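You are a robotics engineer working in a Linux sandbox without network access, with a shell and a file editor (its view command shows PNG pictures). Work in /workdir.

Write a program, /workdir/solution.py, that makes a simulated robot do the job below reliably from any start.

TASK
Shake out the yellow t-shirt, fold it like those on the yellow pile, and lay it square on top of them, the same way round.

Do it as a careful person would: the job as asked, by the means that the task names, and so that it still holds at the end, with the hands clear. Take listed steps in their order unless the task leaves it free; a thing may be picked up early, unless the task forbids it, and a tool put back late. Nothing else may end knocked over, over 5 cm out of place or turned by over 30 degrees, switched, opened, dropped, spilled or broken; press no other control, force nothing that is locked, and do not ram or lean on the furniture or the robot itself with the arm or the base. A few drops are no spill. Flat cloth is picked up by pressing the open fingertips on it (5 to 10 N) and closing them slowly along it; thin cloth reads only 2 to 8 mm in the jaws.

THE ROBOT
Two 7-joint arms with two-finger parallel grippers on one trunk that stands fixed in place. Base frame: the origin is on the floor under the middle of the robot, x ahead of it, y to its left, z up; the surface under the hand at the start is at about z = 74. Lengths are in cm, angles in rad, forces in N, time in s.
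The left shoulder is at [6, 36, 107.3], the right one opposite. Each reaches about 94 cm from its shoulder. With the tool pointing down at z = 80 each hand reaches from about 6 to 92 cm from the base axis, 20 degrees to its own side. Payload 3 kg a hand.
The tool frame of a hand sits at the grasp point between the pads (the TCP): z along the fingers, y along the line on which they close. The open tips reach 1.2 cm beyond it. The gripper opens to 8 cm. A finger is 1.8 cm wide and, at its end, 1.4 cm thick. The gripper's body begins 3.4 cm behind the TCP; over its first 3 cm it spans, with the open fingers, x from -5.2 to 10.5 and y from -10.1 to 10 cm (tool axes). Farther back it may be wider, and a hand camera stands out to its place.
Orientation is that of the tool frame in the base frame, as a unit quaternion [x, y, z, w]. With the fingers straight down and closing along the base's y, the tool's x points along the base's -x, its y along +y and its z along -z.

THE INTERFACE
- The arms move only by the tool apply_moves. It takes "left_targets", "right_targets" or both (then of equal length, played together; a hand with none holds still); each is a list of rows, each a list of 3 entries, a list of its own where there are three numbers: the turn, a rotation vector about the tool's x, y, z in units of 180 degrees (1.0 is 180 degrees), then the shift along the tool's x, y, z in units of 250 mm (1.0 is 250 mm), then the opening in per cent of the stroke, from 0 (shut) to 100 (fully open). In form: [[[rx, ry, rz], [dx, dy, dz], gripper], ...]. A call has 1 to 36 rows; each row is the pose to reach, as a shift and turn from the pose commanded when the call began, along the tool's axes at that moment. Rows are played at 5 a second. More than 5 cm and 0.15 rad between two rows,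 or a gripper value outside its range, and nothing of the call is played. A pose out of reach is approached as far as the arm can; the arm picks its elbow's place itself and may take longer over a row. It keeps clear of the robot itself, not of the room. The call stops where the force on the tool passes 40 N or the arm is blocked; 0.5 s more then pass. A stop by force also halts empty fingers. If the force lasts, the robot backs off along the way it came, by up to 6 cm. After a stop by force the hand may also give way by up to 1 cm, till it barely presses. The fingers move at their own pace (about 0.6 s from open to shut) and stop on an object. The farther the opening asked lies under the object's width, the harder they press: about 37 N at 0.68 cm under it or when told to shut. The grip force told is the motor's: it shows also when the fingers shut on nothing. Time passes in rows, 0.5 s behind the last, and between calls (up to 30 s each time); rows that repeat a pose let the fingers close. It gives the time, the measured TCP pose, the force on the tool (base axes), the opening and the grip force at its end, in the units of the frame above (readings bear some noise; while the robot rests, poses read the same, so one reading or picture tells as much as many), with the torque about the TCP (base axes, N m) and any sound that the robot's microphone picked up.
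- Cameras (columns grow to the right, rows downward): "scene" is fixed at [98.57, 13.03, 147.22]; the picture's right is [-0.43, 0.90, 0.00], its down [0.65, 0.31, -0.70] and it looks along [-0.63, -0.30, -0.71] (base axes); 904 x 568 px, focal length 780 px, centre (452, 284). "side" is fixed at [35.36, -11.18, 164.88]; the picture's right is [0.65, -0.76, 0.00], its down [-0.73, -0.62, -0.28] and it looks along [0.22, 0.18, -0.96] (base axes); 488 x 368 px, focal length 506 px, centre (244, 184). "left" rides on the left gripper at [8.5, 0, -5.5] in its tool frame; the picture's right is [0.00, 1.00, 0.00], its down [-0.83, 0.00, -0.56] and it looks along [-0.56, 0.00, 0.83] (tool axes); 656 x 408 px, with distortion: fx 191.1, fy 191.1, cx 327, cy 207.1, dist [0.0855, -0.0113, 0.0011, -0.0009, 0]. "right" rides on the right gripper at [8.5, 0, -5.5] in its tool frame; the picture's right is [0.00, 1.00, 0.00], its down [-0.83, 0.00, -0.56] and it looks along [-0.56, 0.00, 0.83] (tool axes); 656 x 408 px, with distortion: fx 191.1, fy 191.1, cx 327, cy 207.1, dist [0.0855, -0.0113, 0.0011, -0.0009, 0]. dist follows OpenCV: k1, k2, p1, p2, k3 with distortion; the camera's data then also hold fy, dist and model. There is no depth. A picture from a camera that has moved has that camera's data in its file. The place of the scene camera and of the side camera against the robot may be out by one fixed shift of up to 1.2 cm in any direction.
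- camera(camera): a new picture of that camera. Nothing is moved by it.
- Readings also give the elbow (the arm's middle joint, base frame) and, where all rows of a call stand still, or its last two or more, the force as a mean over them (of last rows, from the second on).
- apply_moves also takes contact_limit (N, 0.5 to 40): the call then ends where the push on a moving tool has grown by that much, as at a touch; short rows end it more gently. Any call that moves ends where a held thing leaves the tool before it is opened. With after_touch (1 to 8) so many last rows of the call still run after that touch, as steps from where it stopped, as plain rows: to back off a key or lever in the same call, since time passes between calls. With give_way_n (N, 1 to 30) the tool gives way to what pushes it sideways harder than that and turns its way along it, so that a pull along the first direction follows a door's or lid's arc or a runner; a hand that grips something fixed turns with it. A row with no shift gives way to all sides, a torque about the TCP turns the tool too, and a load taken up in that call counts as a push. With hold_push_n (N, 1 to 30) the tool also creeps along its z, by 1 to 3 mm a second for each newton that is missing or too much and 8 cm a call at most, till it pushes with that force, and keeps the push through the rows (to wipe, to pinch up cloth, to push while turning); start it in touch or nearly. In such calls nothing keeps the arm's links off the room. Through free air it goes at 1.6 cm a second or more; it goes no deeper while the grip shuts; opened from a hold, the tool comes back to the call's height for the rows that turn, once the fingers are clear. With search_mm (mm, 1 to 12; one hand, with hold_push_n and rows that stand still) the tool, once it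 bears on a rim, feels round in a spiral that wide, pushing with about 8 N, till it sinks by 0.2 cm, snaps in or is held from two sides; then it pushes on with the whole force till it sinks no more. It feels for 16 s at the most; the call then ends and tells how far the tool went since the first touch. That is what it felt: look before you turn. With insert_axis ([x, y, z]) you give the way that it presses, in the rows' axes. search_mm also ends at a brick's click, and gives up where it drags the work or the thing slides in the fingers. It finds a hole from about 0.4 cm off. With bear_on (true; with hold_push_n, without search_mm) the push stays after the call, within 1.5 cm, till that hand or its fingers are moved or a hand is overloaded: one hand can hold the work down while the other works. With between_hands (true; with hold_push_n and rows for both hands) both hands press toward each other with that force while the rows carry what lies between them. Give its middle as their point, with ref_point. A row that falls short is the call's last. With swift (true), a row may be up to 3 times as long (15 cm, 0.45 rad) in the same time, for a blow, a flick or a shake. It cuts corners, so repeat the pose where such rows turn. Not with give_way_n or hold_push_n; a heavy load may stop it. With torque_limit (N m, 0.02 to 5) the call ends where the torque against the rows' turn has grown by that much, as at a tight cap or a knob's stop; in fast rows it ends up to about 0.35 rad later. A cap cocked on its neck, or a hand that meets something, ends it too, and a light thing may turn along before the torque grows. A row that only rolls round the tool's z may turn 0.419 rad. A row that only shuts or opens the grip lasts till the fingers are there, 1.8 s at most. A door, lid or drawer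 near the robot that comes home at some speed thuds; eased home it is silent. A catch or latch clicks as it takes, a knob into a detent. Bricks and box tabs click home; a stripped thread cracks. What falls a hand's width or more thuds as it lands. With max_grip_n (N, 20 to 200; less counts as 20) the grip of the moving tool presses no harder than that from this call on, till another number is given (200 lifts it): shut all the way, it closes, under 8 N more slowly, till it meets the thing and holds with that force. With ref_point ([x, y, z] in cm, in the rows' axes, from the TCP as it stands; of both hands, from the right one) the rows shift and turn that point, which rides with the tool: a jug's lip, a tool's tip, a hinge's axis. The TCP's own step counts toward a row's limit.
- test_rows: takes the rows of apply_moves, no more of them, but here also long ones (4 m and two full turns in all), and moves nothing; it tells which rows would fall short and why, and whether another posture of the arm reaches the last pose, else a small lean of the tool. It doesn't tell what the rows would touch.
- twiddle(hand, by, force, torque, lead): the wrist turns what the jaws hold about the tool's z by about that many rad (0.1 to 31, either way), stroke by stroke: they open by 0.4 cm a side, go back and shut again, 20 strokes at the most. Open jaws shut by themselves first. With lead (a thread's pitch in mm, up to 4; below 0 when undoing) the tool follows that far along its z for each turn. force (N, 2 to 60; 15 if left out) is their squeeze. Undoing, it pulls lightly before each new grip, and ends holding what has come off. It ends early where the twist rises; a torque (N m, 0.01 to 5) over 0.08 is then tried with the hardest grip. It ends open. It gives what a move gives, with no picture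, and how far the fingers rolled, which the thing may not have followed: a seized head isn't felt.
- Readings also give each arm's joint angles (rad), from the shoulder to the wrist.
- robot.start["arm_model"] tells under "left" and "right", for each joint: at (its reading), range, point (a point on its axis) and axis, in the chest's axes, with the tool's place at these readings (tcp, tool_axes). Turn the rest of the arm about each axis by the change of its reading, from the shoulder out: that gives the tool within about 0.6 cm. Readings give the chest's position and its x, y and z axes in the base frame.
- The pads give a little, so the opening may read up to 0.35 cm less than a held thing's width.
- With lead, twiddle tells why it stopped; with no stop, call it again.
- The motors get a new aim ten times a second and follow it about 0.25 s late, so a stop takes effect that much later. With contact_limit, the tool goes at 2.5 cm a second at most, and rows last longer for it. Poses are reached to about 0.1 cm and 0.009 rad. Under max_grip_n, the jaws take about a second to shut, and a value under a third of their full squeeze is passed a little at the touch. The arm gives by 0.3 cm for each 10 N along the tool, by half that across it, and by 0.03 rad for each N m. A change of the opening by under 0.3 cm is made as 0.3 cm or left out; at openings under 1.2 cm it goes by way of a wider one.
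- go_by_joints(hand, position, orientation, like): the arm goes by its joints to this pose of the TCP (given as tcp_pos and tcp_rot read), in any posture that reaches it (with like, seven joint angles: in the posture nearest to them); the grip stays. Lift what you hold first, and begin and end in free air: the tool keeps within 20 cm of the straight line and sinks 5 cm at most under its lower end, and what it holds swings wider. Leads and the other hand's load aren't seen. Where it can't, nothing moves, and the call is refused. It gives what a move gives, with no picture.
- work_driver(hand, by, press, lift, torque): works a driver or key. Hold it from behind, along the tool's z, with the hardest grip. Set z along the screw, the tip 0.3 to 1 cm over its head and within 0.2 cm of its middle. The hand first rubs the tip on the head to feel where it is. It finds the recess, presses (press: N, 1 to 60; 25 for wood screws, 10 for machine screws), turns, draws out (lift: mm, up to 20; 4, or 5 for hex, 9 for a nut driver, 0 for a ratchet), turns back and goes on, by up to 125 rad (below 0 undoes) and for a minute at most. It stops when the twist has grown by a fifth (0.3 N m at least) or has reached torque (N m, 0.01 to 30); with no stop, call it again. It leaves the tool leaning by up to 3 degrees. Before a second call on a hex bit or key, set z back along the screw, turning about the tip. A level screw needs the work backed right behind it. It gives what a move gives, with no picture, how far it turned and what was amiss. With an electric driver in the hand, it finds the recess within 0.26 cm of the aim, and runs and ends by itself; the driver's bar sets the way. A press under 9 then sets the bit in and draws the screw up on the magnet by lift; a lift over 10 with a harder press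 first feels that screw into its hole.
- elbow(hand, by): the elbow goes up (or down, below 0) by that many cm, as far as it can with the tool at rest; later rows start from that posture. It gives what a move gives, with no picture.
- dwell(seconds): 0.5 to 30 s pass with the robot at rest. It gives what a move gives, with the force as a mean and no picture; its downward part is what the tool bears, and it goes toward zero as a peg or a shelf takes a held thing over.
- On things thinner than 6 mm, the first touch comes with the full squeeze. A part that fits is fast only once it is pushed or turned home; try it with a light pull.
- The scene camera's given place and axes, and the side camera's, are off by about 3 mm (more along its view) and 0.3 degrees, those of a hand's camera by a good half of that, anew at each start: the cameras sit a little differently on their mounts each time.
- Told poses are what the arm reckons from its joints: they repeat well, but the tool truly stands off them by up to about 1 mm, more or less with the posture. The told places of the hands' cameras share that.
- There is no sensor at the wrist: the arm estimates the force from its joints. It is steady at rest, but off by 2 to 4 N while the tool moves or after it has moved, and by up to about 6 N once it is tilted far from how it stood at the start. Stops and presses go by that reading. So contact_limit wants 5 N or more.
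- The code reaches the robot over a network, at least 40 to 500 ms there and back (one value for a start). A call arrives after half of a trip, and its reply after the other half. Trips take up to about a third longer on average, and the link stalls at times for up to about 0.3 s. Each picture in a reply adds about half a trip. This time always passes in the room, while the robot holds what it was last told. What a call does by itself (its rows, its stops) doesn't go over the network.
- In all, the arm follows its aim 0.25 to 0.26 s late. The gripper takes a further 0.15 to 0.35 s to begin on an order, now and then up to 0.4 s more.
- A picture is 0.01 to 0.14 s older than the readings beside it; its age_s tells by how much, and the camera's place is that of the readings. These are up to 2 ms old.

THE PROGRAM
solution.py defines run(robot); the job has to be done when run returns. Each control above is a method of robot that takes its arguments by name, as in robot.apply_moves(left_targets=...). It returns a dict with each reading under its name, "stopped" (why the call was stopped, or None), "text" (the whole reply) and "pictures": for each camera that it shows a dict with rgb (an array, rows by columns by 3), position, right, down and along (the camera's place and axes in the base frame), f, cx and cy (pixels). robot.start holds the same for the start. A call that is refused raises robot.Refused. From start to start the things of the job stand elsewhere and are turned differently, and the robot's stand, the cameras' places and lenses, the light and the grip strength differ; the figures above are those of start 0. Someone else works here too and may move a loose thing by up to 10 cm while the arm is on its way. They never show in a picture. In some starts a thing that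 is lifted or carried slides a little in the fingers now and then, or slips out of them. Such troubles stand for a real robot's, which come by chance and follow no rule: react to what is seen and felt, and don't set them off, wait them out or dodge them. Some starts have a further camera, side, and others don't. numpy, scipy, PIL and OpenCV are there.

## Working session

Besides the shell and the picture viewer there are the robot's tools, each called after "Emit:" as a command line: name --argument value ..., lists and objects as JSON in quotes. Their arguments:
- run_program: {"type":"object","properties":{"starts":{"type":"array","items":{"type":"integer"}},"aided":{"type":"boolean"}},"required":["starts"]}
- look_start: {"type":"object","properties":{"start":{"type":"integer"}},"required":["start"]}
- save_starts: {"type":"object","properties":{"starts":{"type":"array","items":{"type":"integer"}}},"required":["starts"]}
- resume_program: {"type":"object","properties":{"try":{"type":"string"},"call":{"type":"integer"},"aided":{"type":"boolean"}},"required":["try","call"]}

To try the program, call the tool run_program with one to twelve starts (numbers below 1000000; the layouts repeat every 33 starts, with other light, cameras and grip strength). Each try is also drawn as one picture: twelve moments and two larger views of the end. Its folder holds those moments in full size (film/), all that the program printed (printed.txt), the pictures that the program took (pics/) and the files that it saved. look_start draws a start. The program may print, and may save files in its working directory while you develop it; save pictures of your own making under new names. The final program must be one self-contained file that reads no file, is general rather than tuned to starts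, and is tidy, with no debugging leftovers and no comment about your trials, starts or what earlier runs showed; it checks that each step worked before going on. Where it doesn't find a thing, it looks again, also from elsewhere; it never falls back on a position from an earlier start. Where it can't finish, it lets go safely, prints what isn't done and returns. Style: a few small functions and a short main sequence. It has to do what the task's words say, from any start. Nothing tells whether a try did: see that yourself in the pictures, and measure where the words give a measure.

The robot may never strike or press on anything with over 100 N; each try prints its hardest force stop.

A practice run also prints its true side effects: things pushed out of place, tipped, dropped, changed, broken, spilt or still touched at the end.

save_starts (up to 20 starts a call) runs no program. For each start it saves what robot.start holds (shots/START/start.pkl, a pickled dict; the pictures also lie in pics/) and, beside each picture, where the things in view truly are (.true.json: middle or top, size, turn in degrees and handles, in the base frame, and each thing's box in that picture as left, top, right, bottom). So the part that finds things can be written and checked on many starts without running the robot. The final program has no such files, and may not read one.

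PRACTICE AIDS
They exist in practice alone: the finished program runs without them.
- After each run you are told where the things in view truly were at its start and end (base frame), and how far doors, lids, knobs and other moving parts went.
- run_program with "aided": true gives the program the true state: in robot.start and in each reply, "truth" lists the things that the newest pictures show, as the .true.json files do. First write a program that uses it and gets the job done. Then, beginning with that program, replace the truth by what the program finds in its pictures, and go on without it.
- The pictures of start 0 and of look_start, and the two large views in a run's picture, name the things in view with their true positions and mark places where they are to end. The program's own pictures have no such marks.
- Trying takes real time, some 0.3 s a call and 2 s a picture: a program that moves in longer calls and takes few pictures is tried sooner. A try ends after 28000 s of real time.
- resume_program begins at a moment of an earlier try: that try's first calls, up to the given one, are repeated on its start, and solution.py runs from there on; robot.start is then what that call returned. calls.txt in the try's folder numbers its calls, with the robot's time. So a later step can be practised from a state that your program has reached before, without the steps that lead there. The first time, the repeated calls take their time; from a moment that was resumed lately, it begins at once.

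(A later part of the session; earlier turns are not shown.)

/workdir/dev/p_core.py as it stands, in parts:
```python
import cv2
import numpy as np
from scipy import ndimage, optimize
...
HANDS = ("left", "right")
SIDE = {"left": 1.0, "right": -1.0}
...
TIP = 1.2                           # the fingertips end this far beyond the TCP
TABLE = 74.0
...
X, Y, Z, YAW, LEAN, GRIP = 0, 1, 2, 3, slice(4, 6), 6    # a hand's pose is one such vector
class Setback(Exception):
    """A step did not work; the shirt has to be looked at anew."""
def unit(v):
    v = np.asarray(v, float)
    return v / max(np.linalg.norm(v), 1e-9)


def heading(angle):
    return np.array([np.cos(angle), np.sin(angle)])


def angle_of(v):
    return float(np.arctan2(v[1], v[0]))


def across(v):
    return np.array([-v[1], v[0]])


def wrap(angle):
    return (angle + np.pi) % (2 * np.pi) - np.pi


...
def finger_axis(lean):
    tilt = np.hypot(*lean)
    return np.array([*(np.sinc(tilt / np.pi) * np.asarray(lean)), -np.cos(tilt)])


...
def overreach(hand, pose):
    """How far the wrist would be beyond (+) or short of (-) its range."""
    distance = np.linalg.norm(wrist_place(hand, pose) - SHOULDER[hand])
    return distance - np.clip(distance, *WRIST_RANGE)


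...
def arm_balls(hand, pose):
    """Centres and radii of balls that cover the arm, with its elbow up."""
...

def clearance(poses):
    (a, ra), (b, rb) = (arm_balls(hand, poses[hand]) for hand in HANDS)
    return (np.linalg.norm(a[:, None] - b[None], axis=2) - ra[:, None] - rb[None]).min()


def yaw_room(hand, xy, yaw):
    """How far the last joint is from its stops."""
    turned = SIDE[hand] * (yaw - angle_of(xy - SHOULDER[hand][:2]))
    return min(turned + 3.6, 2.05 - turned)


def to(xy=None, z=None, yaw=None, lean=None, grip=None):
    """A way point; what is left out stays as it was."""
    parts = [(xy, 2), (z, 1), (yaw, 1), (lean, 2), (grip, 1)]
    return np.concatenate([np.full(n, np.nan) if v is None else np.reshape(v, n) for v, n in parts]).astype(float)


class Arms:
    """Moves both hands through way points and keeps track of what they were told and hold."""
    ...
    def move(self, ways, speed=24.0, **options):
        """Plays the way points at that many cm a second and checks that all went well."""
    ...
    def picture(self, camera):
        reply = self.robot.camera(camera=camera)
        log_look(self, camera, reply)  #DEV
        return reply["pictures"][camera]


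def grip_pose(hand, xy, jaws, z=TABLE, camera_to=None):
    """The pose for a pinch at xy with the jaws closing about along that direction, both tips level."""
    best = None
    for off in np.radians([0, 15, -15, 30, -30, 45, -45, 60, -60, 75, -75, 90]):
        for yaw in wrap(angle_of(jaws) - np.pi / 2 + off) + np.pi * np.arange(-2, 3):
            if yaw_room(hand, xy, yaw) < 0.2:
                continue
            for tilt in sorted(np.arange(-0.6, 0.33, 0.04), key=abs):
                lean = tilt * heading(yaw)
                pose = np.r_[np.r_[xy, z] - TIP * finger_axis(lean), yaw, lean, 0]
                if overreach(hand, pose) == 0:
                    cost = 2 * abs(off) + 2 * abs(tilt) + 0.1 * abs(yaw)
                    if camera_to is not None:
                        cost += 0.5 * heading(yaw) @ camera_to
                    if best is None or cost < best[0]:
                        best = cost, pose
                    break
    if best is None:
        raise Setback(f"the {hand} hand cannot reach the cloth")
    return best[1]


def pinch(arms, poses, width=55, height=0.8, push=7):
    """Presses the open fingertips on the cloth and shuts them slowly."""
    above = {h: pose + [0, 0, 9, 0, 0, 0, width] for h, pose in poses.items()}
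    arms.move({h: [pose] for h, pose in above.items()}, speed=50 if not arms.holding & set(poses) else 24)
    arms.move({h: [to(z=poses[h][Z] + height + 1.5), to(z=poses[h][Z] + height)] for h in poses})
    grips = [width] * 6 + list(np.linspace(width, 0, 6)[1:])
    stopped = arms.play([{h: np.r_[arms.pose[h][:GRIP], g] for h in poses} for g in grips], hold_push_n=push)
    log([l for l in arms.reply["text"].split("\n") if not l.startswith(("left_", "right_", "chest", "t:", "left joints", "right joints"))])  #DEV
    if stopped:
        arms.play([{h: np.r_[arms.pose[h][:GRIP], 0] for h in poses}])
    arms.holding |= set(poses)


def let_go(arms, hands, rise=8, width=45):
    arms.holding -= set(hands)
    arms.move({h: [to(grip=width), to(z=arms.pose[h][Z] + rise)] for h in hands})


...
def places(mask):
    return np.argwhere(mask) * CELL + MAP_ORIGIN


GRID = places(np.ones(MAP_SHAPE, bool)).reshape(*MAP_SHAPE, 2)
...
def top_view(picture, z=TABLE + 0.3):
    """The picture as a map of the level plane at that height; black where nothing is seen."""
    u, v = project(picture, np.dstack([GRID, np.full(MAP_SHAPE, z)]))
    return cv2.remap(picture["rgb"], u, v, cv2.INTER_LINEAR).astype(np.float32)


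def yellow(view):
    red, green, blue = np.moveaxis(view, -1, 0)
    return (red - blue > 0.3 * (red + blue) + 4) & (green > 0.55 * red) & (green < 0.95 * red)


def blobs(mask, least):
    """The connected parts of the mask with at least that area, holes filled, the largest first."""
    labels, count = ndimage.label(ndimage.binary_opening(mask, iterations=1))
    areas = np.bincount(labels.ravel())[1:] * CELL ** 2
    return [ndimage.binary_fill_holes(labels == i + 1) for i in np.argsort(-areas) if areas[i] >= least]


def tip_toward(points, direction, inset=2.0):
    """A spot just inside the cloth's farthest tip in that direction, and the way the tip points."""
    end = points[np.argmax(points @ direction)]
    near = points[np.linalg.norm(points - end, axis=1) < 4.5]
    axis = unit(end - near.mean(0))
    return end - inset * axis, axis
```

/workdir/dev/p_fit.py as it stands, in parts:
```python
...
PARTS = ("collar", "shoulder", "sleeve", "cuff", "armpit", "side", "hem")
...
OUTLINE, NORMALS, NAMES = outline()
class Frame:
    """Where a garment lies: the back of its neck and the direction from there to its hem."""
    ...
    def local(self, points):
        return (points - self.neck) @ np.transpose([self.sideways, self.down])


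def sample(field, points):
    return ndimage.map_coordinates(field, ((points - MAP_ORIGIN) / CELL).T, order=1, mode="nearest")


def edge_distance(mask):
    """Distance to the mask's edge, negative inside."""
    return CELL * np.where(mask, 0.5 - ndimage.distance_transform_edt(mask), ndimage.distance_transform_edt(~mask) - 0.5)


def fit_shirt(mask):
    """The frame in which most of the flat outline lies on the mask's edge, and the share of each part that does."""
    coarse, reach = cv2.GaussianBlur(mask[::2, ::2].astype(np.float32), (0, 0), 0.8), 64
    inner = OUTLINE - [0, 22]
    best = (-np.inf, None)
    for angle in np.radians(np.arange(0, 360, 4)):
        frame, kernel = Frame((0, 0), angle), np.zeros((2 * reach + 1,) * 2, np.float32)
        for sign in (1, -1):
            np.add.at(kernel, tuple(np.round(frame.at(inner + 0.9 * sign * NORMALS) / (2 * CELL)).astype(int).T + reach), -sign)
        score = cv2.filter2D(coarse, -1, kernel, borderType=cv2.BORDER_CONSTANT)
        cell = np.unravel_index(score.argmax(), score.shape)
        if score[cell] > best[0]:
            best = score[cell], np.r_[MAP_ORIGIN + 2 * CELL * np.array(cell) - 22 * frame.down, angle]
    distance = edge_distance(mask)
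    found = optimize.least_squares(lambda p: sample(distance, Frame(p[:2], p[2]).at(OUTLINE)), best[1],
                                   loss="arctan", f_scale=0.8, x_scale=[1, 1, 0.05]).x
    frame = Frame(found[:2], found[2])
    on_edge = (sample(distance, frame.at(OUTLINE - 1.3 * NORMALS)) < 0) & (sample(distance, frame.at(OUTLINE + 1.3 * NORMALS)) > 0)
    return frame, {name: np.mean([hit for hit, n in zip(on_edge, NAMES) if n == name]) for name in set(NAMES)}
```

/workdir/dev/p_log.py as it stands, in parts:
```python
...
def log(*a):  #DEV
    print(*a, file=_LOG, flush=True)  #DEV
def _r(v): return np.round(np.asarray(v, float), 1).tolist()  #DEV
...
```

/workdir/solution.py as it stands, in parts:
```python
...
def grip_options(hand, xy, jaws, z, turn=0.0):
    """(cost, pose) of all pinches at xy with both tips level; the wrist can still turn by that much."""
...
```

View /workdir/viz/a.png

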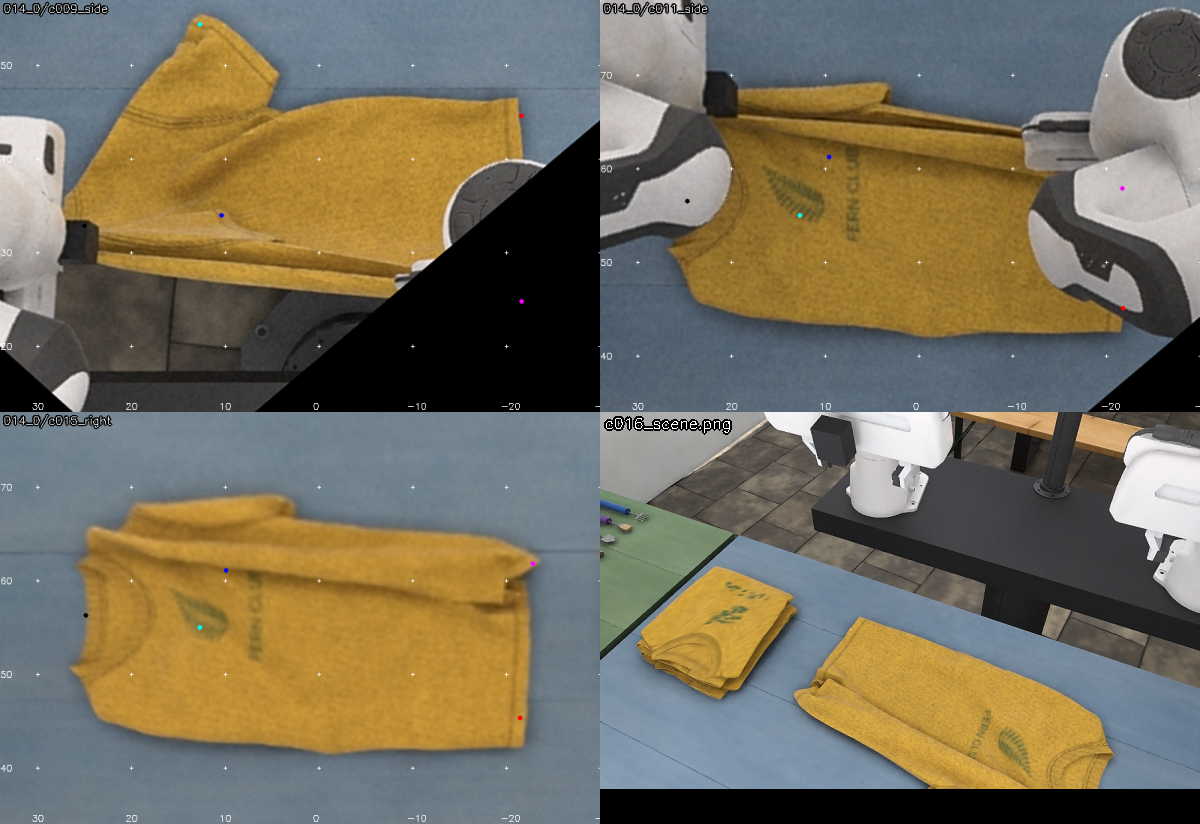

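```bash
cd /workdir; cp dev/p_core.py dev/p_core_old.py; python3 - <<'E'
s=open('dev/p_core.py').read()
a=s.index('def grip_pose('); b=s.index('def pinch(')
s=s[:a]+'''def grip_options(hand, xy, jaws, z, turn):
    """Costs and poses of the pinches at xy with both tips level, after which the wrist can turn by that much."""
    options = []
    for off in np.radians([0, 20, -20, 40, -40, 65, -65, 90]):
        for yaw in wrap(angle_of(jaws) - np.pi / 2 + off) + np.pi * np.arange(-2, 3):
            if min(yaw_room(hand, xy, yaw), yaw_room(hand, xy, yaw + turn) - 0.3) < 0.15:
                continue
            for tilt in (0, -0.15, 0.15, -0.3, 0.3, -0.45, -0.6):
                lean = tilt * heading(yaw)
                pose = np.r_[np.r_[xy, z] - TIP * finger_axis(lean), yaw, lean, 0]
                if overreach(hand, pose) == 0:
                    options.append((2 * abs(off) + 1.5 * abs(tilt) + 0.05 * abs(yaw), pose))
    return sorted(options, key=lambda option: option[0])


def plan_pinch(arms, spots, jaws, z=TABLE, turn=0.0):
    """The best poses for pinches at these spots, with the jaws closing about along that direction."""
    options = [grip_options(h, spots[h], jaws, z, turn) if h in spots else [(0, arms.pose[h])] for h in HANDS]
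    lefts, rights = ([(cost, pose, arm_balls(h, pose)) for cost, pose in some] for h, some in zip(HANDS, options))
    best, poses = np.inf, None
    for left, right in itertools.product(lefts, rights):
        if left[0] + right[0] < best:
            gap = gap_between(left[2], right[2])
            cost = left[0] + right[0] + 0.4 * max(6 - gap, 0)
            if gap > 2 and cost < best:
                best, poses = cost, {"left": left[1], "right": right[1]}
    if poses is None:
        raise Setback("the cloth is out of reach")
    return {h: poses[h] for h in spots}


'''+s[b:]
s=s.replace('''def clearance(poses):
    (a, ra), (b, rb) = (arm_balls(hand, poses[hand]) for hand in HANDS)
    return (np.linalg.norm(a[:, None] - b[None], axis=2) - ra[:, None] - rb[None]).min()
''','''def gap_between(left, right):
    return (np.linalg.norm(left[0][:, None] - right[0][None], axis=2) - left[1][:, None] - right[1][None]).min()


def clearance(poses):
    return gap_between(*(arm_balls(hand, poses[hand]) for hand in HANDS))
''')
s=s.replace("import cv2\n","import itertools\n\nimport cv2\n",1)
s=s.replace('''    log([l for l in arms.reply["text"].split("\\n") if not l.startswith(("left_", "right_", "chest", "t:", "left joints", "right joints"))])  #DEV\n''','')
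open('dev/p_core.py','w').write(s)

s=open('dev/p_fit.py').read()
a=s.index('    distance = edge_distance(mask)\n    found')
s=s[:a]+'''    distance = edge_distance(mask)
    frame = settle(distance, Frame(best[1][:2], best[1][2]), OUTLINE)
    on_edge = (sample(distance, frame.at(OUTLINE - 1.3 * NORMALS)) < 0) & (sample(distance, frame.at(OUTLINE + 1.3 * NORMALS)) > 0)
    return frame, {name: np.mean([hit for hit, n in zip(on_edge, NAMES) if n == name]) for name in set(NAMES)}


def settle(distance, frame, points):
    """The nearby frame that puts these points of the outline on the cloth's edge."""
    middle = points.mean(0)
    placed = lambda p: Frame(p[:2] - Frame((0, 0), p[2]).at(middle), p[2])
    return placed(optimize.least_squares(lambda p: sample(distance, placed(p).at(points)), np.r_[frame.at(middle), frame.angle],
                                         loss="arctan", f_scale=0.8, x_scale=[1, 1, 0.05]).x)


def spot_on(mask, frame, point):
    """Where that point of the cut lies, going by the edges around it."""
    near = OUTLINE[np.linalg.norm(OUTLINE - point, axis=1) < 17]
    return settle(edge_distance(mask), frame, near).at(point)
'''
open('dev/p_fit.py','w').write(s)
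E
cat > dev/p_job.py <<'E'

class Site: pass

def make_site(px, py):
    site = Site(); site.pile = np.array([px, py])
    site.edge = px - 25
    site.y = py + 50
    site.x = max(site.edge + 18, 46)
    site.fold = max(site.edge + 3, 44)
    return site

def watch_pose(xy, z=TABLE + 42, tilt=-0.2):
    return to(xy, z, 0.0, (tilt, 0), 100)

def park(site, hand):
    return to((42, (site.y if SIDE[hand] * site.y > 0 else 0) + SIDE[hand] * 48), 112, 0.0, (0, 0))

def cloth_in(site, picture, z=TABLE + 0.3):
    view = top_view(picture, z)
    zone = (GRID[..., Y] > site.pile[1] + 14) & (GRID[..., Y] < site.pile[1] + 86) & (GRID[..., X] > site.edge)
    return blobs(yellow(view) & zone, 30)[0]

def survey(arms, site):
    arms.move({h: [watch_pose((site.edge + 24, site.y + SIDE[h] * 18))] for h in HANDS}, speed=50)
    return [arms.picture(h) for h in HANDS]

def see(arms, site, z=TABLE + 0.3):
    pics = survey(arms, site)
    return cloth_in(site, pics[0], z) & cloth_in(site, pics[1], z)

def show_fit(frame, parts):
    log("fit", _r(frame.neck), round(np.degrees(wrap(frame.angle)), 1), {p: (round(float(parts[p, 1]), 1), round(float(parts[p, -1]), 1)) for p in PARTS})

def ways(*pairs):
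    return {h: [p[h] for p in pairs] for h in HANDS}

class Pair:
    """Both hands as they hold an edge of the cloth between them."""

    def __init__(self, arms, width=None, angle=None):
        line = (arms.pose["left"] - arms.pose["right"])[:2]
        self.angle = angle_of(line) if angle is None else angle
        self.width = np.linalg.norm(line) if width is None else width
        self.yaw = {h: arms.pose[h][YAW] for h in HANDS}
        self.spread = 0.3 if self.width < 25 else 0.0

    def at(self, x, y, height, skew=0.0):
        half = np.sqrt(self.width ** 2 - skew ** 2) / 2
        return {h: to((x, y + SIDE[h] * half), TABLE + height + SIDE[h] * skew / 2, self.yaw[h] + np.pi / 2 - self.angle,
                      (0, -SIDE[h] * self.spread)) for h in HANDS}

def shake(arms):
    arms.move({h: [to(z=arms.pose[h][Z] + dz) for dz in (11, 11, -1, -1, 11, 11, -1, 0)] for h in arms.holding}, speed=65)

def trail(arms, site):
    start, end = np.array([site.x, site.y - 16]), np.array([site.x, site.y + 26])
    arms.move({"right": [park(site, "right")], "left": [to(z=TABLE + 20)]})
    arms.move({"left": [to(start, TABLE + 62, 0.0, (0, 0))]})
    shake(arms)
    arms.move({"left": [to(z=TABLE + 58), to(end, TABLE + 20, lean=(0, 0))]})
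    arms.move({"right": [watch_pose(start + [-4, -4], TABLE + 34)]}, speed=50)
    spot, axis = tip_toward(places(cloth_in(site, arms.picture("right"), TABLE + 0.5)), unit(start - end))
    length = np.linalg.norm(spot - end) + 0.5 * 20
    log("tail", spot, axis, "length", length)
    return spot, axis, length

def diagonal(arms, site, length):
    pair = Pair(arms, min(length, 54))
    far, near = min(site.edge + 46, 84), max(site.edge + 6, 36)
    arms.move(ways({"left": to(), "right": to(z=TABLE + 12)}, pair.at(far, site.y, 42), pair.at(far, site.y, 42), pair.at(far, site.y, 34), pair.at(near, site.y, 3)))
    let_go(arms, ["right"])
    arms.move({"right": [watch_pose((near + 14, site.y - 10))]}, speed=50)
    mask = cloth_in(site, arms.picture("right"))
    frame, parts = fit_shirt(mask); show_fit(frame, parts)
    return mask, frame, parts

HALF = 10.75
def pass1(arms, site, mask, frame):
    side = np.sign(frame.local(arms.pose["left"][:2])[0])
    spot = spot_on(mask, frame, (side * HALF, 2.6))
    pinch(arms, plan_pinch(arms, {"right": spot}, frame.sideways, turn=wrap(np.pi / 2 - frame.angle)))
    pair = Pair(arms, 43.6)
    x = max(35, site.edge - 3)
    arms.move(ways({h: to(z=TABLE + 12) for h in HANDS}, pair.at(x + 28, site.y, 50, 8)))
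    shake(arms)
    arms.move(ways(*[pair.at(x + 47, site.y, 46, 8)] * 3, pair.at(x + 47, site.y, 41, 8), pair.at(x, site.y, 2.5)))
    let_go(arms, HANDS)

def lay_and_fold(arms, pair, x, y, length, width, skew=0.0):
    far = x + length - width + 12
    arms.move(ways(*[pair.at(far, y, length + 4, skew)] * 3, pair.at(far, y, length, skew), pair.at(x - 0.62 * width, y, 0.68 * width)))
    arms.picture("side")
    arc = [(-0.28, 0.86), (0.14, 0.9), (0.52, 0.78), (0.8, 0.5)]
    arms.move(ways(*[pair.at(x + s * width, y, z * width) for s, z in arc], pair.at(x + width - 1, y, 3)), speed=15)
    let_go(arms, HANDS, width=35)

def fold_sides(arms, site, mask, frame):
    side = np.sign(frame.sideways[0])
    spots = {"right": spot_on(mask, frame, (side * HALF, 2.6)), "left": spot_on(mask, frame, (side * HALF, 45.1))}
    log("spots", spots, [frame.local(p) for p in spots.values()])
    pinch(arms, plan_pinch(arms, spots, frame.sideways))
    pair = Pair(arms, 43.0)
    arms.move(ways({h: to(z=TABLE + 12) for h in HANDS}, pair.at(site.fold + 20, site.y, 46, 3)))
    shake(arms)
    lay_and_fold(arms, pair, site.fold, site.y, 38, 21.5, 3)
E
cat > dev/f1.py <<'E'
def run(robot):
    arms = Arms(robot)
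    site = make_site(*[t for t in robot.start["truth"] if t["name"].startswith("folded")][0]["centre"][:2])
    try:
        spot, axis = tip_toward(places(see(arms, site, TABLE + 0.5)), unit([-0.6, 1]), 2.5)
        for i in range(3):
            pinch(arms, plan_pinch(arms, {"left": spot}, across(axis)))
            spot, axis, length = trail(arms, site)
            if length > 49 and i > 0:
                break
            let_go(arms, ["left"])
            arms.move({"right": [park(site, "right")]}, speed=50)
        pinch(arms, plan_pinch(arms, {"right": spot}, across(axis)))
        mask, frame, parts = diagonal(arms, site, length)
        pass1(arms, site, mask, frame)
        mask = see(arms, site); frame, parts = fit_shirt(mask); show_fit(frame, parts)
        fold_sides(arms, site, mask, frame)
        see(arms, site)
    except Setback as e:
        log("SETBACK", e); print("SETBACK", e)
E
cat > dev/mk.sh <<'E'
cd /workdir; cat dev/p_core.py dev/p_fit.py dev/p_log.py dev/p_job.py "$@" > solution.py; python3 -m py_compile solution.py; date
E
sh dev/mk.sh dev/f1.py; python3 -m pyflakes solution.py 2>/dev/null | head
```

```text
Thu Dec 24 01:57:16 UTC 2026
```

Emit:
run_program --starts '[0,3,7,17]' --aided true

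```text
start 0: the program ran to its end; ended at 137 s after 52 calls; force stops 0; side effects: none; picture: runs/015_start0/film.png
truly, at the start (base frame, cm): yellow t-shirt middle [57.6, 2.6, 77.0], its own corners (two of the hem, then the upper outer ends) [[50.0, 5.3, 74.2], [56.3, -0.1, 74.5], [55.8, -5.8, 74.1], [52.8, 11.9, 74.1]], the middle of its top edge [67.3, -0.6, 74.9], 18% lying open; folded yellow t-shirt middle [56.0, -43.3, 77.1], turned -89.0 degrees; folded yellow t-shirt middle [56.8, -42.8, 75.0], turned -91.0 degrees; eaves frame middle [63.0, 54.0, 74.5], turned -90.0 degrees; potted nerve plant middle [39.0, 46.5, 77.3], turned -90.0 degrees; glasshouse roof middle [49.0, 54.0, 77.3], turned -90.0 degrees
truly, at the end (base frame, cm): yellow t-shirt middle [56.3, 8.4, 74.8], its own corners (two of the hem, then the upper outer ends) [[63.9, 20.4, 75.3], [46.0, 28.6, 74.2], [54.7, -1.9, 74.1], [59.2, -0.5, 74.8]], the middle of its top edge [59.8, -12.6, 74.2], 57% lying open

start 3: the program ran to its end; ended at 125 s after 52 calls; force stops 0; side effects: none; picture: runs/015_start3/film.png
truly, at the start (base frame, cm): yellow t-shirt middle [66.5, -9.5, 77.0], its own corners (two of the hem, then the upper outer ends) [[59.3, -6.0, 74.2], [64.9, -12.1, 74.5], [63.7, -17.6, 74.1], [62.8, 0.3, 74.1]], the middle of its top edge [75.8, -13.8, 74.9], 18% lying open; potted nerve plant middle [44.0, 41.5, 77.3], turned -90.0 degrees; folded yellow t-shirt middle [61.0, -48.3, 77.1], turned -89.0 degrees; folded yellow t-shirt middle [61.9, -47.8, 75.0], turned -91.0 degrees; glasshouse roof middle [54.0, 49.0, 77.3], turned -90.0 degrees; potted moss middle [44.0, 49.0, 76.5], turned -90.0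 degrees; eaves frame middle [68.0, 49.0, 74.5], turned -90.0 degrees
truly, at the end (base frame, cm): yellow t-shirt middle [55.1, -0.6, 74.9], its own corners (two of the hem, then the upper outer ends) [[63.0, 23.9, 75.0], [48.4, 23.5, 74.2], [57.8, -8.6, 74.1], [57.9, -13.5, 74.3]], the middle of its top edge [55.0, -22.6, 74.2], 59% lying open

start 7: the program ran to its end; ended at 113 s after 44 calls; force stops 0; side effects: party tee is still touched; picture: runs/015_start7/film.png
truly, at the start (base frame, cm): yellow t-shirt middle [47.3, 28.9, 77.0], its own corners (two of the hem, then the upper outer ends) [[39.2, 29.3, 74.2], [46.8, 25.9, 74.5], [47.9, 20.3, 74.1], [39.9, 36.4, 74.1]], the middle of its top edge [57.4, 28.7, 74.9], 18% lying open; folded yellow t-shirt middle [46.0, -13.3, 77.1], turned -89.0 degrees; folded yellow t-shirt middle [46.8, -12.8, 75.0], turned -91.0 degrees
truly, at the end (base frame, cm): yellow t-shirt middle [62.6, 17.2, 94.2], its own corners (two of the hem, then the upper outer ends) [[61.7, 22.3, 74.2], [66.3, 19.4, 74.4], [67.6, 10.9, 101.8], [59.7, 14.1, 83.0]], the middle of its top edge [64.1, 12.5, 110.6], 10% lying open
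SETBACK the left hand holds nothing

start 17: the program ran to its end; ended at 79 s after 30 calls; force stops 0; side effects: party tee is still touched; picture: runs/015_start17/film.png
truly, at the start (base frame, cm): yellow t-shirt middle [74.4, 12.7, 77.0], its own corners (two of the hem, then the upper outer ends) [[68.1, 17.8, 74.2], [72.2, 10.6, 74.5], [69.8, 5.4, 74.1], [72.9, 23.1, 74.1]], the middle of its top edge [82.4, 6.5, 74.9], 18% lying open; potted nerve plant middle [59.0, 56.5, 77.3], turned -90.0 degrees; potted moss middle [59.0, 64.0, 76.5], turned -90.0 degrees; folded yellow t-shirt middle [76.0, -33.3, 77.1], turned -89.0 degrees; folded yellow t-shirt middle [76.8, -32.8, 75.0], turned -91.0 degrees; glasshouse roof middle [69.0, 64.0, 77.3], turned -90.0 degrees
truly, at the end (base frame, cm): yellow t-shirt middle [65.9, 17.3, 74.7], its own corners (two of the hem, then the upper outer ends) [[76.5, 22.0, 75.8], [58.6, 43.2, 75.7], [81.8, 28.7, 74.1], [56.6, -9.6, 74.3]], the middle of its top edge [78.0, 2.4, 74.6], 61% lying open; potted nerve plant middle [59.0, 56.5, 77.3], turned -90.0 degrees; potted moss middle [59.0, 64.0, 76.5], turned -90.0 degrees; glasshouse roof middle [69.0, 64.0, 77.3], turned -90.0 degrees; eaves frame middle [83.0, 64.0, 74.5], turned -90.0 degrees
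SETBACK the cloth is out of reach
```

```bash
cd /workdir; for s in 0 3 7 17; do echo == $s; grep -E "tail|fit|spots|SETBACK|STOP|MISS|hold_push" runs/015_start$s/log.txt | cut -c1-210; done; BOX=30,36,0.16 python3 dev/tv.py viz/a.png 4 $(for s in 0 3 7 17; do ls runs/015_start$s/c*_right.png | tail -n +2; done)
```

```text
== 0
[6] t=10.8 w=45 n=11 hold_push_n l:[51.9, 11.9, 75.4] y-0.79 L0.00 F[-1.7, -1.2, 5.6] o0.43 q[0.3, 0.1, -0.2, -0.2] 
tail [47.57968565 -0.58585148] [-0.28984282 -0.95707426] length 43.316140258642314
[17] t=38.0 w=258 n=11 hold_push_n l:[47.5, -0.6, 75.4] y-1.86 L0.00 F[-0.2, -0.9, 5.8] o0.36 q[0.5, 0.2, -0.3, -1.0] 
tail [ 47.55009466 -10.62646524] [ 0.34995267 -0.93676738] length 53.35071874043237
[26] t=62.9 w=405 n=11 hold_push_n r:[47.6, -10.7, 75.4] y1.93 L0.00 F[1.1, -1.6, 6.8] o0.34 q[0.3, 0.2, -0.3, -1.1] 
fit [56.7, -6.5] 139.3 {'collar': (1.0, 1.0), 'shoulder': (1.0, 1.0), 'sleeve': (0.7, 1.0), 'cuff': (0.0, 0.9), 'armpit': (0.0, 0.8), 'side': (0.0, 0.7), 'hem': (0.0, 0.0)}
[33] t=83.4 w=537 n=11 hold_push_n r:[61.7, 3.2, 75.4] y2.43 L0.00 F[0.0, 0.5, 7.3] o0.32 q[0.1, 0.6, -0.7, -1.4] 
fit [41.0, -15.7] 88.0 {'collar': (0.1, 0.6), 'shoulder': (0.0, 1.0), 'sleeve': (0.0, 1.0), 'cuff': (0.0, 0.9), 'armpit': (0.0, 0.8), 'side': (0.0, 0.7), 'hem': (0.2, 0.0)}
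spots {'right': array([ 52.10887608, -12.91509172]), 'left': array([53.38992358, 22.45726138])} [array([-11.02215135,   3.21808588]), array([-11.06841715,  38.6135984 ])]
[43] t=113.8 w=699 n=11 hold_push_n r:[52.1, -12.9, 75.4] y1.54 L0.00 F[0.4, -0.9, 7.8] o0.34 q[-0.3, 0.7, -0.9, -0.4] l:[53.4, 22.5, 75.7] y-1.61 L0.00 F[-1.0, -0.5, 7.0] o0.49 q[0.4, -0.1, 0.2, -1.4] 
== 3
[6] t=13.9 w=72 n=11 hold_push_n l:[61.7, -0.5, 75.5] y-0.71 L0.01 F[-2.8, -0.6, 7.0] o0.54 q[0.4, 0.2, -0.2, 0.0] 
tail [54.05253059 -6.5230136 ] [-0.15126529 -0.9884932 ] length 44.223053911436516
[17] t=40.1 w=274 n=11 hold_push_n l:[54.1, -6.6, 75.4] y-1.72 L0.01 F[-2.5, 1.1, 7.5] o0.26 q[0.5, 0.2, -0.3, -0.8] 
tail [ 42.54219416 -16.66358272] [-0.39609708 -0.91820864] length 55.81930583020976
[26] t=60.5 w=401 n=11 hold_push_n r:[42.6, -16.7, 75.4] y1.16 L0.01 F[1.4, 0.0, 6.2] o0.35 q[0.4, 0.1, -0.2, -0.5] 
fit [63.7, -12.1] 140.5 {'collar': (1.0, 1.0), 'shoulder': (1.0, 1.0), 'sleeve': (0.9, 1.0), 'cuff': (0.0, 1.0), 'armpit': (0.3, 0.8), 'side': (0.0, 0.6), 'hem': (0.0, 0.0)}
[33] t=82.4 w=544 n=11 hold_push_n r:[68.8, -2.2, 75.4] y2.45 L0.01 F[0.1, 0.3, 7.2] o0.32 q[0.1, 0.5, -0.6, -1.7] 
fit [41.7, -23.7] 91.4 {'collar': (0.0, 0.0), 'shoulder': (0.0, 0.1), 'sleeve': (0.0, 1.0), 'cuff': (0.0, 0.9), 'armpit': (0.0, 0.8), 'side': (0.0, 0.8), 'hem': (0.2, 0.8)}
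spots {'right': array([ 51.74633515, -19.33750922]), 'left': array([49.54608307, 21.77234804])} [array([-10.19526181,   4.09102174]), array([-9.01282451, 45.2427327 ])]
[43] t=107.7 w=676 n=11 hold_push_n r:[51.7, -19.4, 75.4] y1.60 L0.01 F[0.9, -0.7, 7.3] o0.35 q[-0.2, 0.4, -0.7, -0.8] l:[49.6, 21.9, 75.4] y-1.55 L0.00 F[-0.8, 1.1, 7.3] o0.29 q[0.5, -0.1, 0.2, -1.4] 
== 7
[6] t=10.0 w=45 n=11 hold_push_n l:[39.0, 35.7, 75.5] y-0.44 L0.03 F[-0.1, -1.1, 8.0] o0.49 q[-0.0, 0.0, -0.0, -0.4] 
tail [45.24317399 27.93824132] [-0.24658699 -0.96912066] length 44.76999643436688
[17] t=39.7 w=270 n=11 hold_push_n l:[45.3, 27.9, 75.5] y1.33 L0.01 F[0.5, -0.5, 5.4] o0.33 q[0.1, 0.0, -0.2, 1.7] 
tail [54.28032373 23.4997701 ] [-0.01516186 -0.99988505] length 50.06521914202927
[26] t=64.4 w=418 n=11 hold_push_n r:[54.4, 23.5, 75.6] y1.55 L0.00 F[0.7, -0.1, 7.0] o0.56 q[0.7, 0.2, -0.3, -0.6] 
fit [24.6, 13.8] 53.8 {'collar': (0.0, 0.0), 'shoulder': (0.0, 0.3), 'sleeve': (0.0, 0.0), 'cuff': (0.0, 0.0), 'armpit': (0.0, 0.0), 'side': (0.2, 0.8), 'hem': (1.0, 0.7)}
[33] t=84.0 w=585 n=11 hold_push_n r:[46.1, 25.5, 75.6] y0.94 L0.01 F[0.3, 1.6, 7.0] o0.59 q[0.8, 0.2, -0.2, 0.2] 
fit [55.0, 16.0] 141.7 {'collar': (1.0, 1.0), 'shoulder': (1.0, 1.0), 'sleeve': (0.2, 1.0), 'cuff': (0.0, 1.0), 'armpit': (0.0, 1.0), 'side': (0.0, 0.6), 'hem': (0.0, 0.0)}
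spots {'right': array([59.58077095, 25.78573492]), 'left': array([29.72124465, 53.97861961])} [array([-10.49029757,   2.44950562]), array([-14.11347094,  43.35552806])]
[43] t=109.1 w=725 n=11 hold_push_n r:[59.2, 25.7, 75.7] y3.17 L0.46 F[0.3, -2.1, 8.1] o0.33 q[0.7, 0.3, -0.9, -1.8] l:[29.9, 53.9, 75.5] y-0.67 L0.32 F[0.3, -1.6, 7.4] o0.0 q[-0.1, -0.5, -0.6, -0.7] 
SETBACK the left hand holds nothing
== 17
[6] t=11.8 w=48 n=11 hold_push_n l:[72.2, 23.1, 75.5] y-0.99 L0.00 F[-0.1, 0.0, 8.0] o0.56 q[0.1, 0.2, -0.2, -0.7] 
tail [72.43439567  8.24892373] [ 0.03280216 -0.99946186] length 44.62183891559165
[17] t=43.5 w=268 n=11 hold_push_n l:[72.5, 8.2, 75.4] y-1.53 L0.01 F[1.7, -0.3, 7.7] o0.36 q[0.2, 0.2, -0.3, -1.0] 
tail [63.46841391 -2.00024944] [ 0.01579305 -0.99987528] length 55.04121162133453
[26] t=68.0 w=409 n=11 hold_push_n r:[63.6, -1.9, 75.4] y1.58 L0.01 F[-0.7, -0.9, 7.0] o0.32 q[0.3, 0.3, -0.4, -0.8] 
fit [76.3, 2.7] 138.4 {'collar': (0.6, 0.8), 'shoulder': (1.0, 1.0), 'sleeve': (0.2, 0.5), 'cuff': (0.0, 0.8), 'armpit': (0.0, 0.8), 'side': (0.0, 0.7), 'hem': (0.0, 0.0)}
SETBACK the cloth is out of reach
```

View /workdir/viz/a.png

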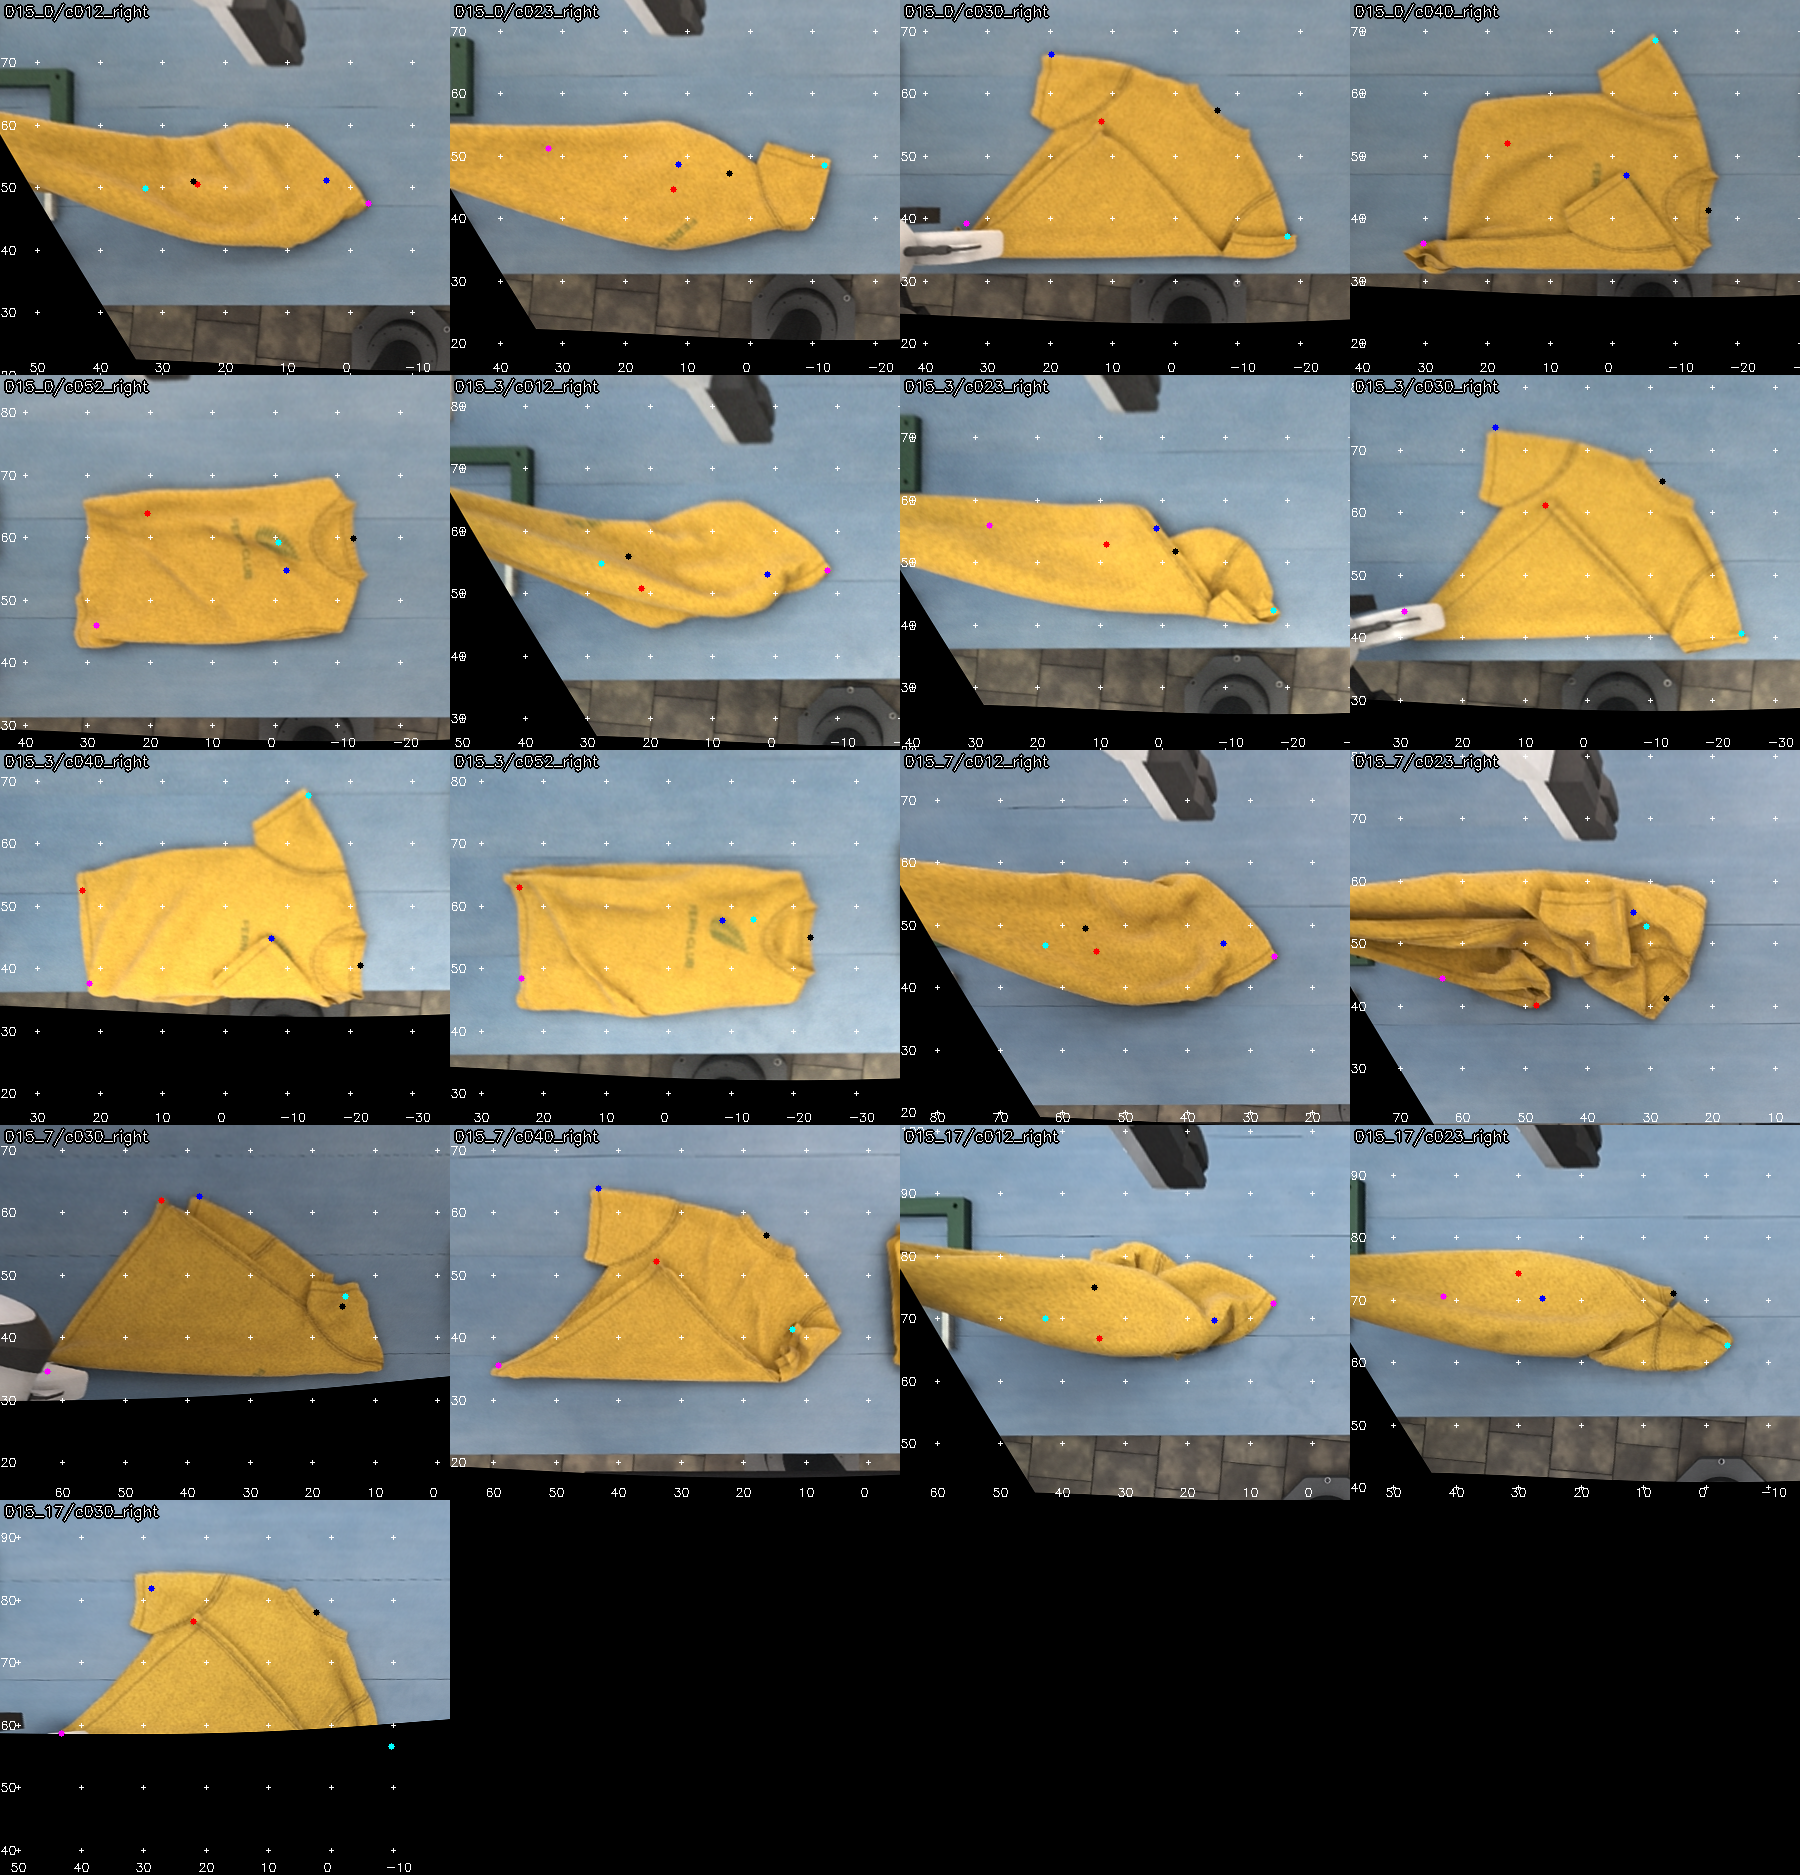

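```bash
cd /workdir; sed 's/own \[\[.*neck/neck/' runs/015_start3/log.txt | cut -c1-210 | tail -28; BOX=20,30,0.1 python3 dev/tv.py viz/a.png 2 runs/015_start3/c047_side.png runs/015_start3/c052_right.png runs/015_start0/c047_side.png runs/015_start0/c052_right.png
```

```text
[28] t=69.0 w=458 n=3 r:[41.9, -25.2, 84.8] y1.42 L0.00 F[0.6, 0.8, -2.8] o3.62 q[0.0, 0.2, -0.0, -1.1] 
[29] t=70.6 w=470 n=4 swift r:[56.1, -8.2, 115.7] y0.00 L0.20 F[0.3, -1.7, 0.4] o8.0 q[0.1, 0.4, 0.0, 0.5] 
[30] look right neck [65.0, -12.0, 74.2] open 0.67 top 77.2{}
fit [63.7, -12.1] 140.5 {'collar': (1.0, 1.0), 'shoulder': (1.0, 1.0), 'sleeve': (0.9, 1.0), 'cuff': (0.0, 1.0), 'armpit': (0.3, 0.8), 'side': (0.0, 0.6), 'hem': (0.0, 0.0)}
[31] t=73.0 w=487 n=6 swift r:[68.8, -2.3, 83.9] y2.45 L0.00 F[-1.1, -0.7, -1.2] o4.42 q[0.1, 0.5, -0.5, -1.7] 
[32] t=74.2 w=495 n=3 r:[68.6, -2.3, 75.6] y2.45 L0.00 F[-1.0, -0.6, 1.4] o4.42 q[0.1, 0.5, -0.5, -1.7] 
[33] t=82.4 w=544 n=11 hold_push_n r:[68.8, -2.2, 75.4] y2.45 L0.01 F[0.1, 0.3, 7.2] o0.32 q[0.1, 0.5, -0.6, -1.7] 
[34] t=85.6 w=566 n=13 l:[63.2, 23.0, 127.6] y-0.46 L0.00 F[-1.1, -0.3, -0.6] o0.26 q[0.5, -0.3, 0.0, -0.3] r:[62.9, -19.8, 119.6] y1.74 L0.00 F[0.5, 2.1, -2.3] o0.32 q[-0.2, 0.5, -0.1, -1.4] 
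[35] t=88.4 w=584 n=8 swift l:[63.2, 23.1, 127.6] y-0.46 L0.00 F[0.1, -2.4, -0.3] o0.26 q[0.4, -0.2, 0.0, -0.3] r:[63.0, -19.9, 119.6] y1.74 L0.00 F[0.6, 1.6, -2.2] o0.32 q[-0.2, 0.5, -0.0, -1.4] 
[36] t=93.8 w=616 n=24 l:[34.9, 23.6, 76.3] y-0.46 L0.02 F[-0.5, -0.2, 1.7] o0.26 q[0.5, 0.0, 0.2, -0.2] r:[34.8, -20.1, 76.2] y1.74 L0.00 F[1.8, 1.6, -1.4] o0.32 q[0.3, 0.1, -0.8, -0.7] 
[37] t=96.0 w=631 n=3 l:[35.0, 23.6, 84.2] y-0.46 L0.12 F[-0.5, 0.9, 1.0] o3.65 q[0.6, -0.2, -0.1, -0.0] r:[34.9, -20.2, 84.2] y1.74 L0.04 F[0.3, -1.9, -2.1] o3.62 q[-0.1, 0.7, 0.2, -1.4] 
[38] t=98.4 w=639 n=5 swift l:[60.1, 19.9, 115.8] y0.00 L0.20 F[-2.8, 0.5, -0.3] o8.0 q[0.6, -0.3, 0.1, 0.2] r:[60.0, -16.5, 115.6] y-0.00 L0.20 F[-0.5, -1.4, -0.2] o8.0 q[-0.3, 0.7, -0.0, 0.4] 
[39] look left neck [40.5, -21.6, 74.2] open 0.66 top 76.4{}
[40] look right neck [40.5, -21.6, 74.2] open 0.66 top 76.4{}
fit [41.7, -23.7] 91.4 {'collar': (0.0, 0.0), 'shoulder': (0.0, 0.1), 'sleeve': (0.0, 1.0), 'cuff': (0.0, 0.9), 'armpit': (0.0, 0.8), 'side': (0.0, 0.8), 'hem': (0.2, 0.8)}
spots {'right': array([ 51.74633515, -19.33750922]), 'left': array([49.54608307, 21.77234804])} [array([-10.19526181,   4.09102174]), array([-9.01282451, 45.2427327 ])]
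[41] t=101.7 w=645 n=4 swift r:[51.6, -19.4, 83.8] y1.60 L0.00 F[1.1, -0.5, 2.2] o4.42 q[-0.3, 0.6, -0.4, -0.9] l:[49.5, 21.9, 83.9] y-1.55 L0.00 F[-1.6, 0.9, 1.1] o4.42 q[0.5, -0.2, 0.1, -1.3] 
[42] t=102.9 w=649 n=3 r:[51.6, -19.3, 75.6] y1.60 L0.00 F[1.6, -1.1, 0.0] o4.42 q[-0.2, 0.4, -0.7, -0.8] l:[49.5, 21.9, 75.7] y-1.55 L0.00 F[-0.4, 2.1, 0.7] o4.42 q[0.5, -0.1, 0.2, -1.4] 
[43] t=107.7 w=676 n=11 hold_push_n r:[51.7, -19.4, 75.4] y1.60 L0.01 F[0.9, -0.7, 7.3] o0.35 q[-0.2, 0.4, -0.7, -0.8] l:[49.6, 21.9, 75.4] y-1.55 L0.00 F[-0.8, 1.1, 7.3] o0.29 q[0.5, -0.1, 0.2, -1.4] 
[44] t=110.6 w=698 n=11 l:[64.0, 23.0, 121.2] y-1.60 L0.00 F[0.5, 1.3, -0.1] o0.29 q[0.4, -0.2, 0.0, -1.4] r:[64.1, -19.6, 118.2] y1.55 L0.00 F[-0.3, 1.3, 0.4] o0.35 q[-0.4, 0.7, -0.1, -1.2] 
[45] t=113.8 w=717 n=8 swift l:[64.0, 23.0, 121.2] y-1.60 L0.00 F[0.3, 1.5, 0.7] o0.29 q[0.5, -0.3, 0.0, -1.4] r:[64.1, -19.7, 118.2] y1.55 L0.00 F[-0.8, -1.6, 0.7] o0.35 q[-0.4, 0.8, -0.1, -1.2] 
[46] t=117.9 w=742 n=17 l:[30.6, 23.0, 88.4] y-1.60 L0.28 F[-0.3, -0.2, 2.2] o0.29 q[0.6, -0.2, -0.1, -1.1] r:[30.7, -19.7, 88.4] y1.55 L0.20 F[0.0, -1.1, -1.5] o0.35 q[-0.2, 0.9, 0.5, -1.3] 
[47] look side neck [33.7, -22.0, 78.8] open 0.56 top 88.8{}
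[48] t=121.8 w=768 n=16 l:[64.3, 23.2, 76.7] y-1.60 L0.00 F[-0.9, 1.1, 1.0] o0.29 q[0.4, -0.2, 0.2, -1.5] r:[64.5, -19.8, 76.7] y1.55 L0.00 F[0.1, -0.4, 0.6] o0.35 q[-0.2, 0.5, -0.6, -0.9] 
[49] t=123.4 w=777 n=3 l:[64.4, 23.2, 84.6] y-1.60 L0.00 F[-1.6, 1.6, 0.6] o2.82 q[0.4, -0.2, 0.2, -1.5] r:[64.5, -19.8, 84.6] y1.55 L0.00 F[0.5, 1.2, -1.0] o2.75 q[-0.3, 0.6, -0.5, -0.9] 
[50] t=125.1 w=779 n=4 swift l:[60.0, 19.6, 115.7] y0.00 L0.20 F[-1.4, 1.6, 2.1] o8.0 q[0.8, -0.5, 0.1, 0.2] r:[60.1, -16.1, 115.7] y0.00 L0.20 F[1.0, -1.0, -0.3] o8.0 q[-0.2, 0.6, -0.0, 0.4] 
[51] look left neck [55.0, -22.6, 74.2] open 0.59 top 77.3{}
[52] look right neck [55.0, -22.6, 74.2] open 0.59 top 77.3{}
```

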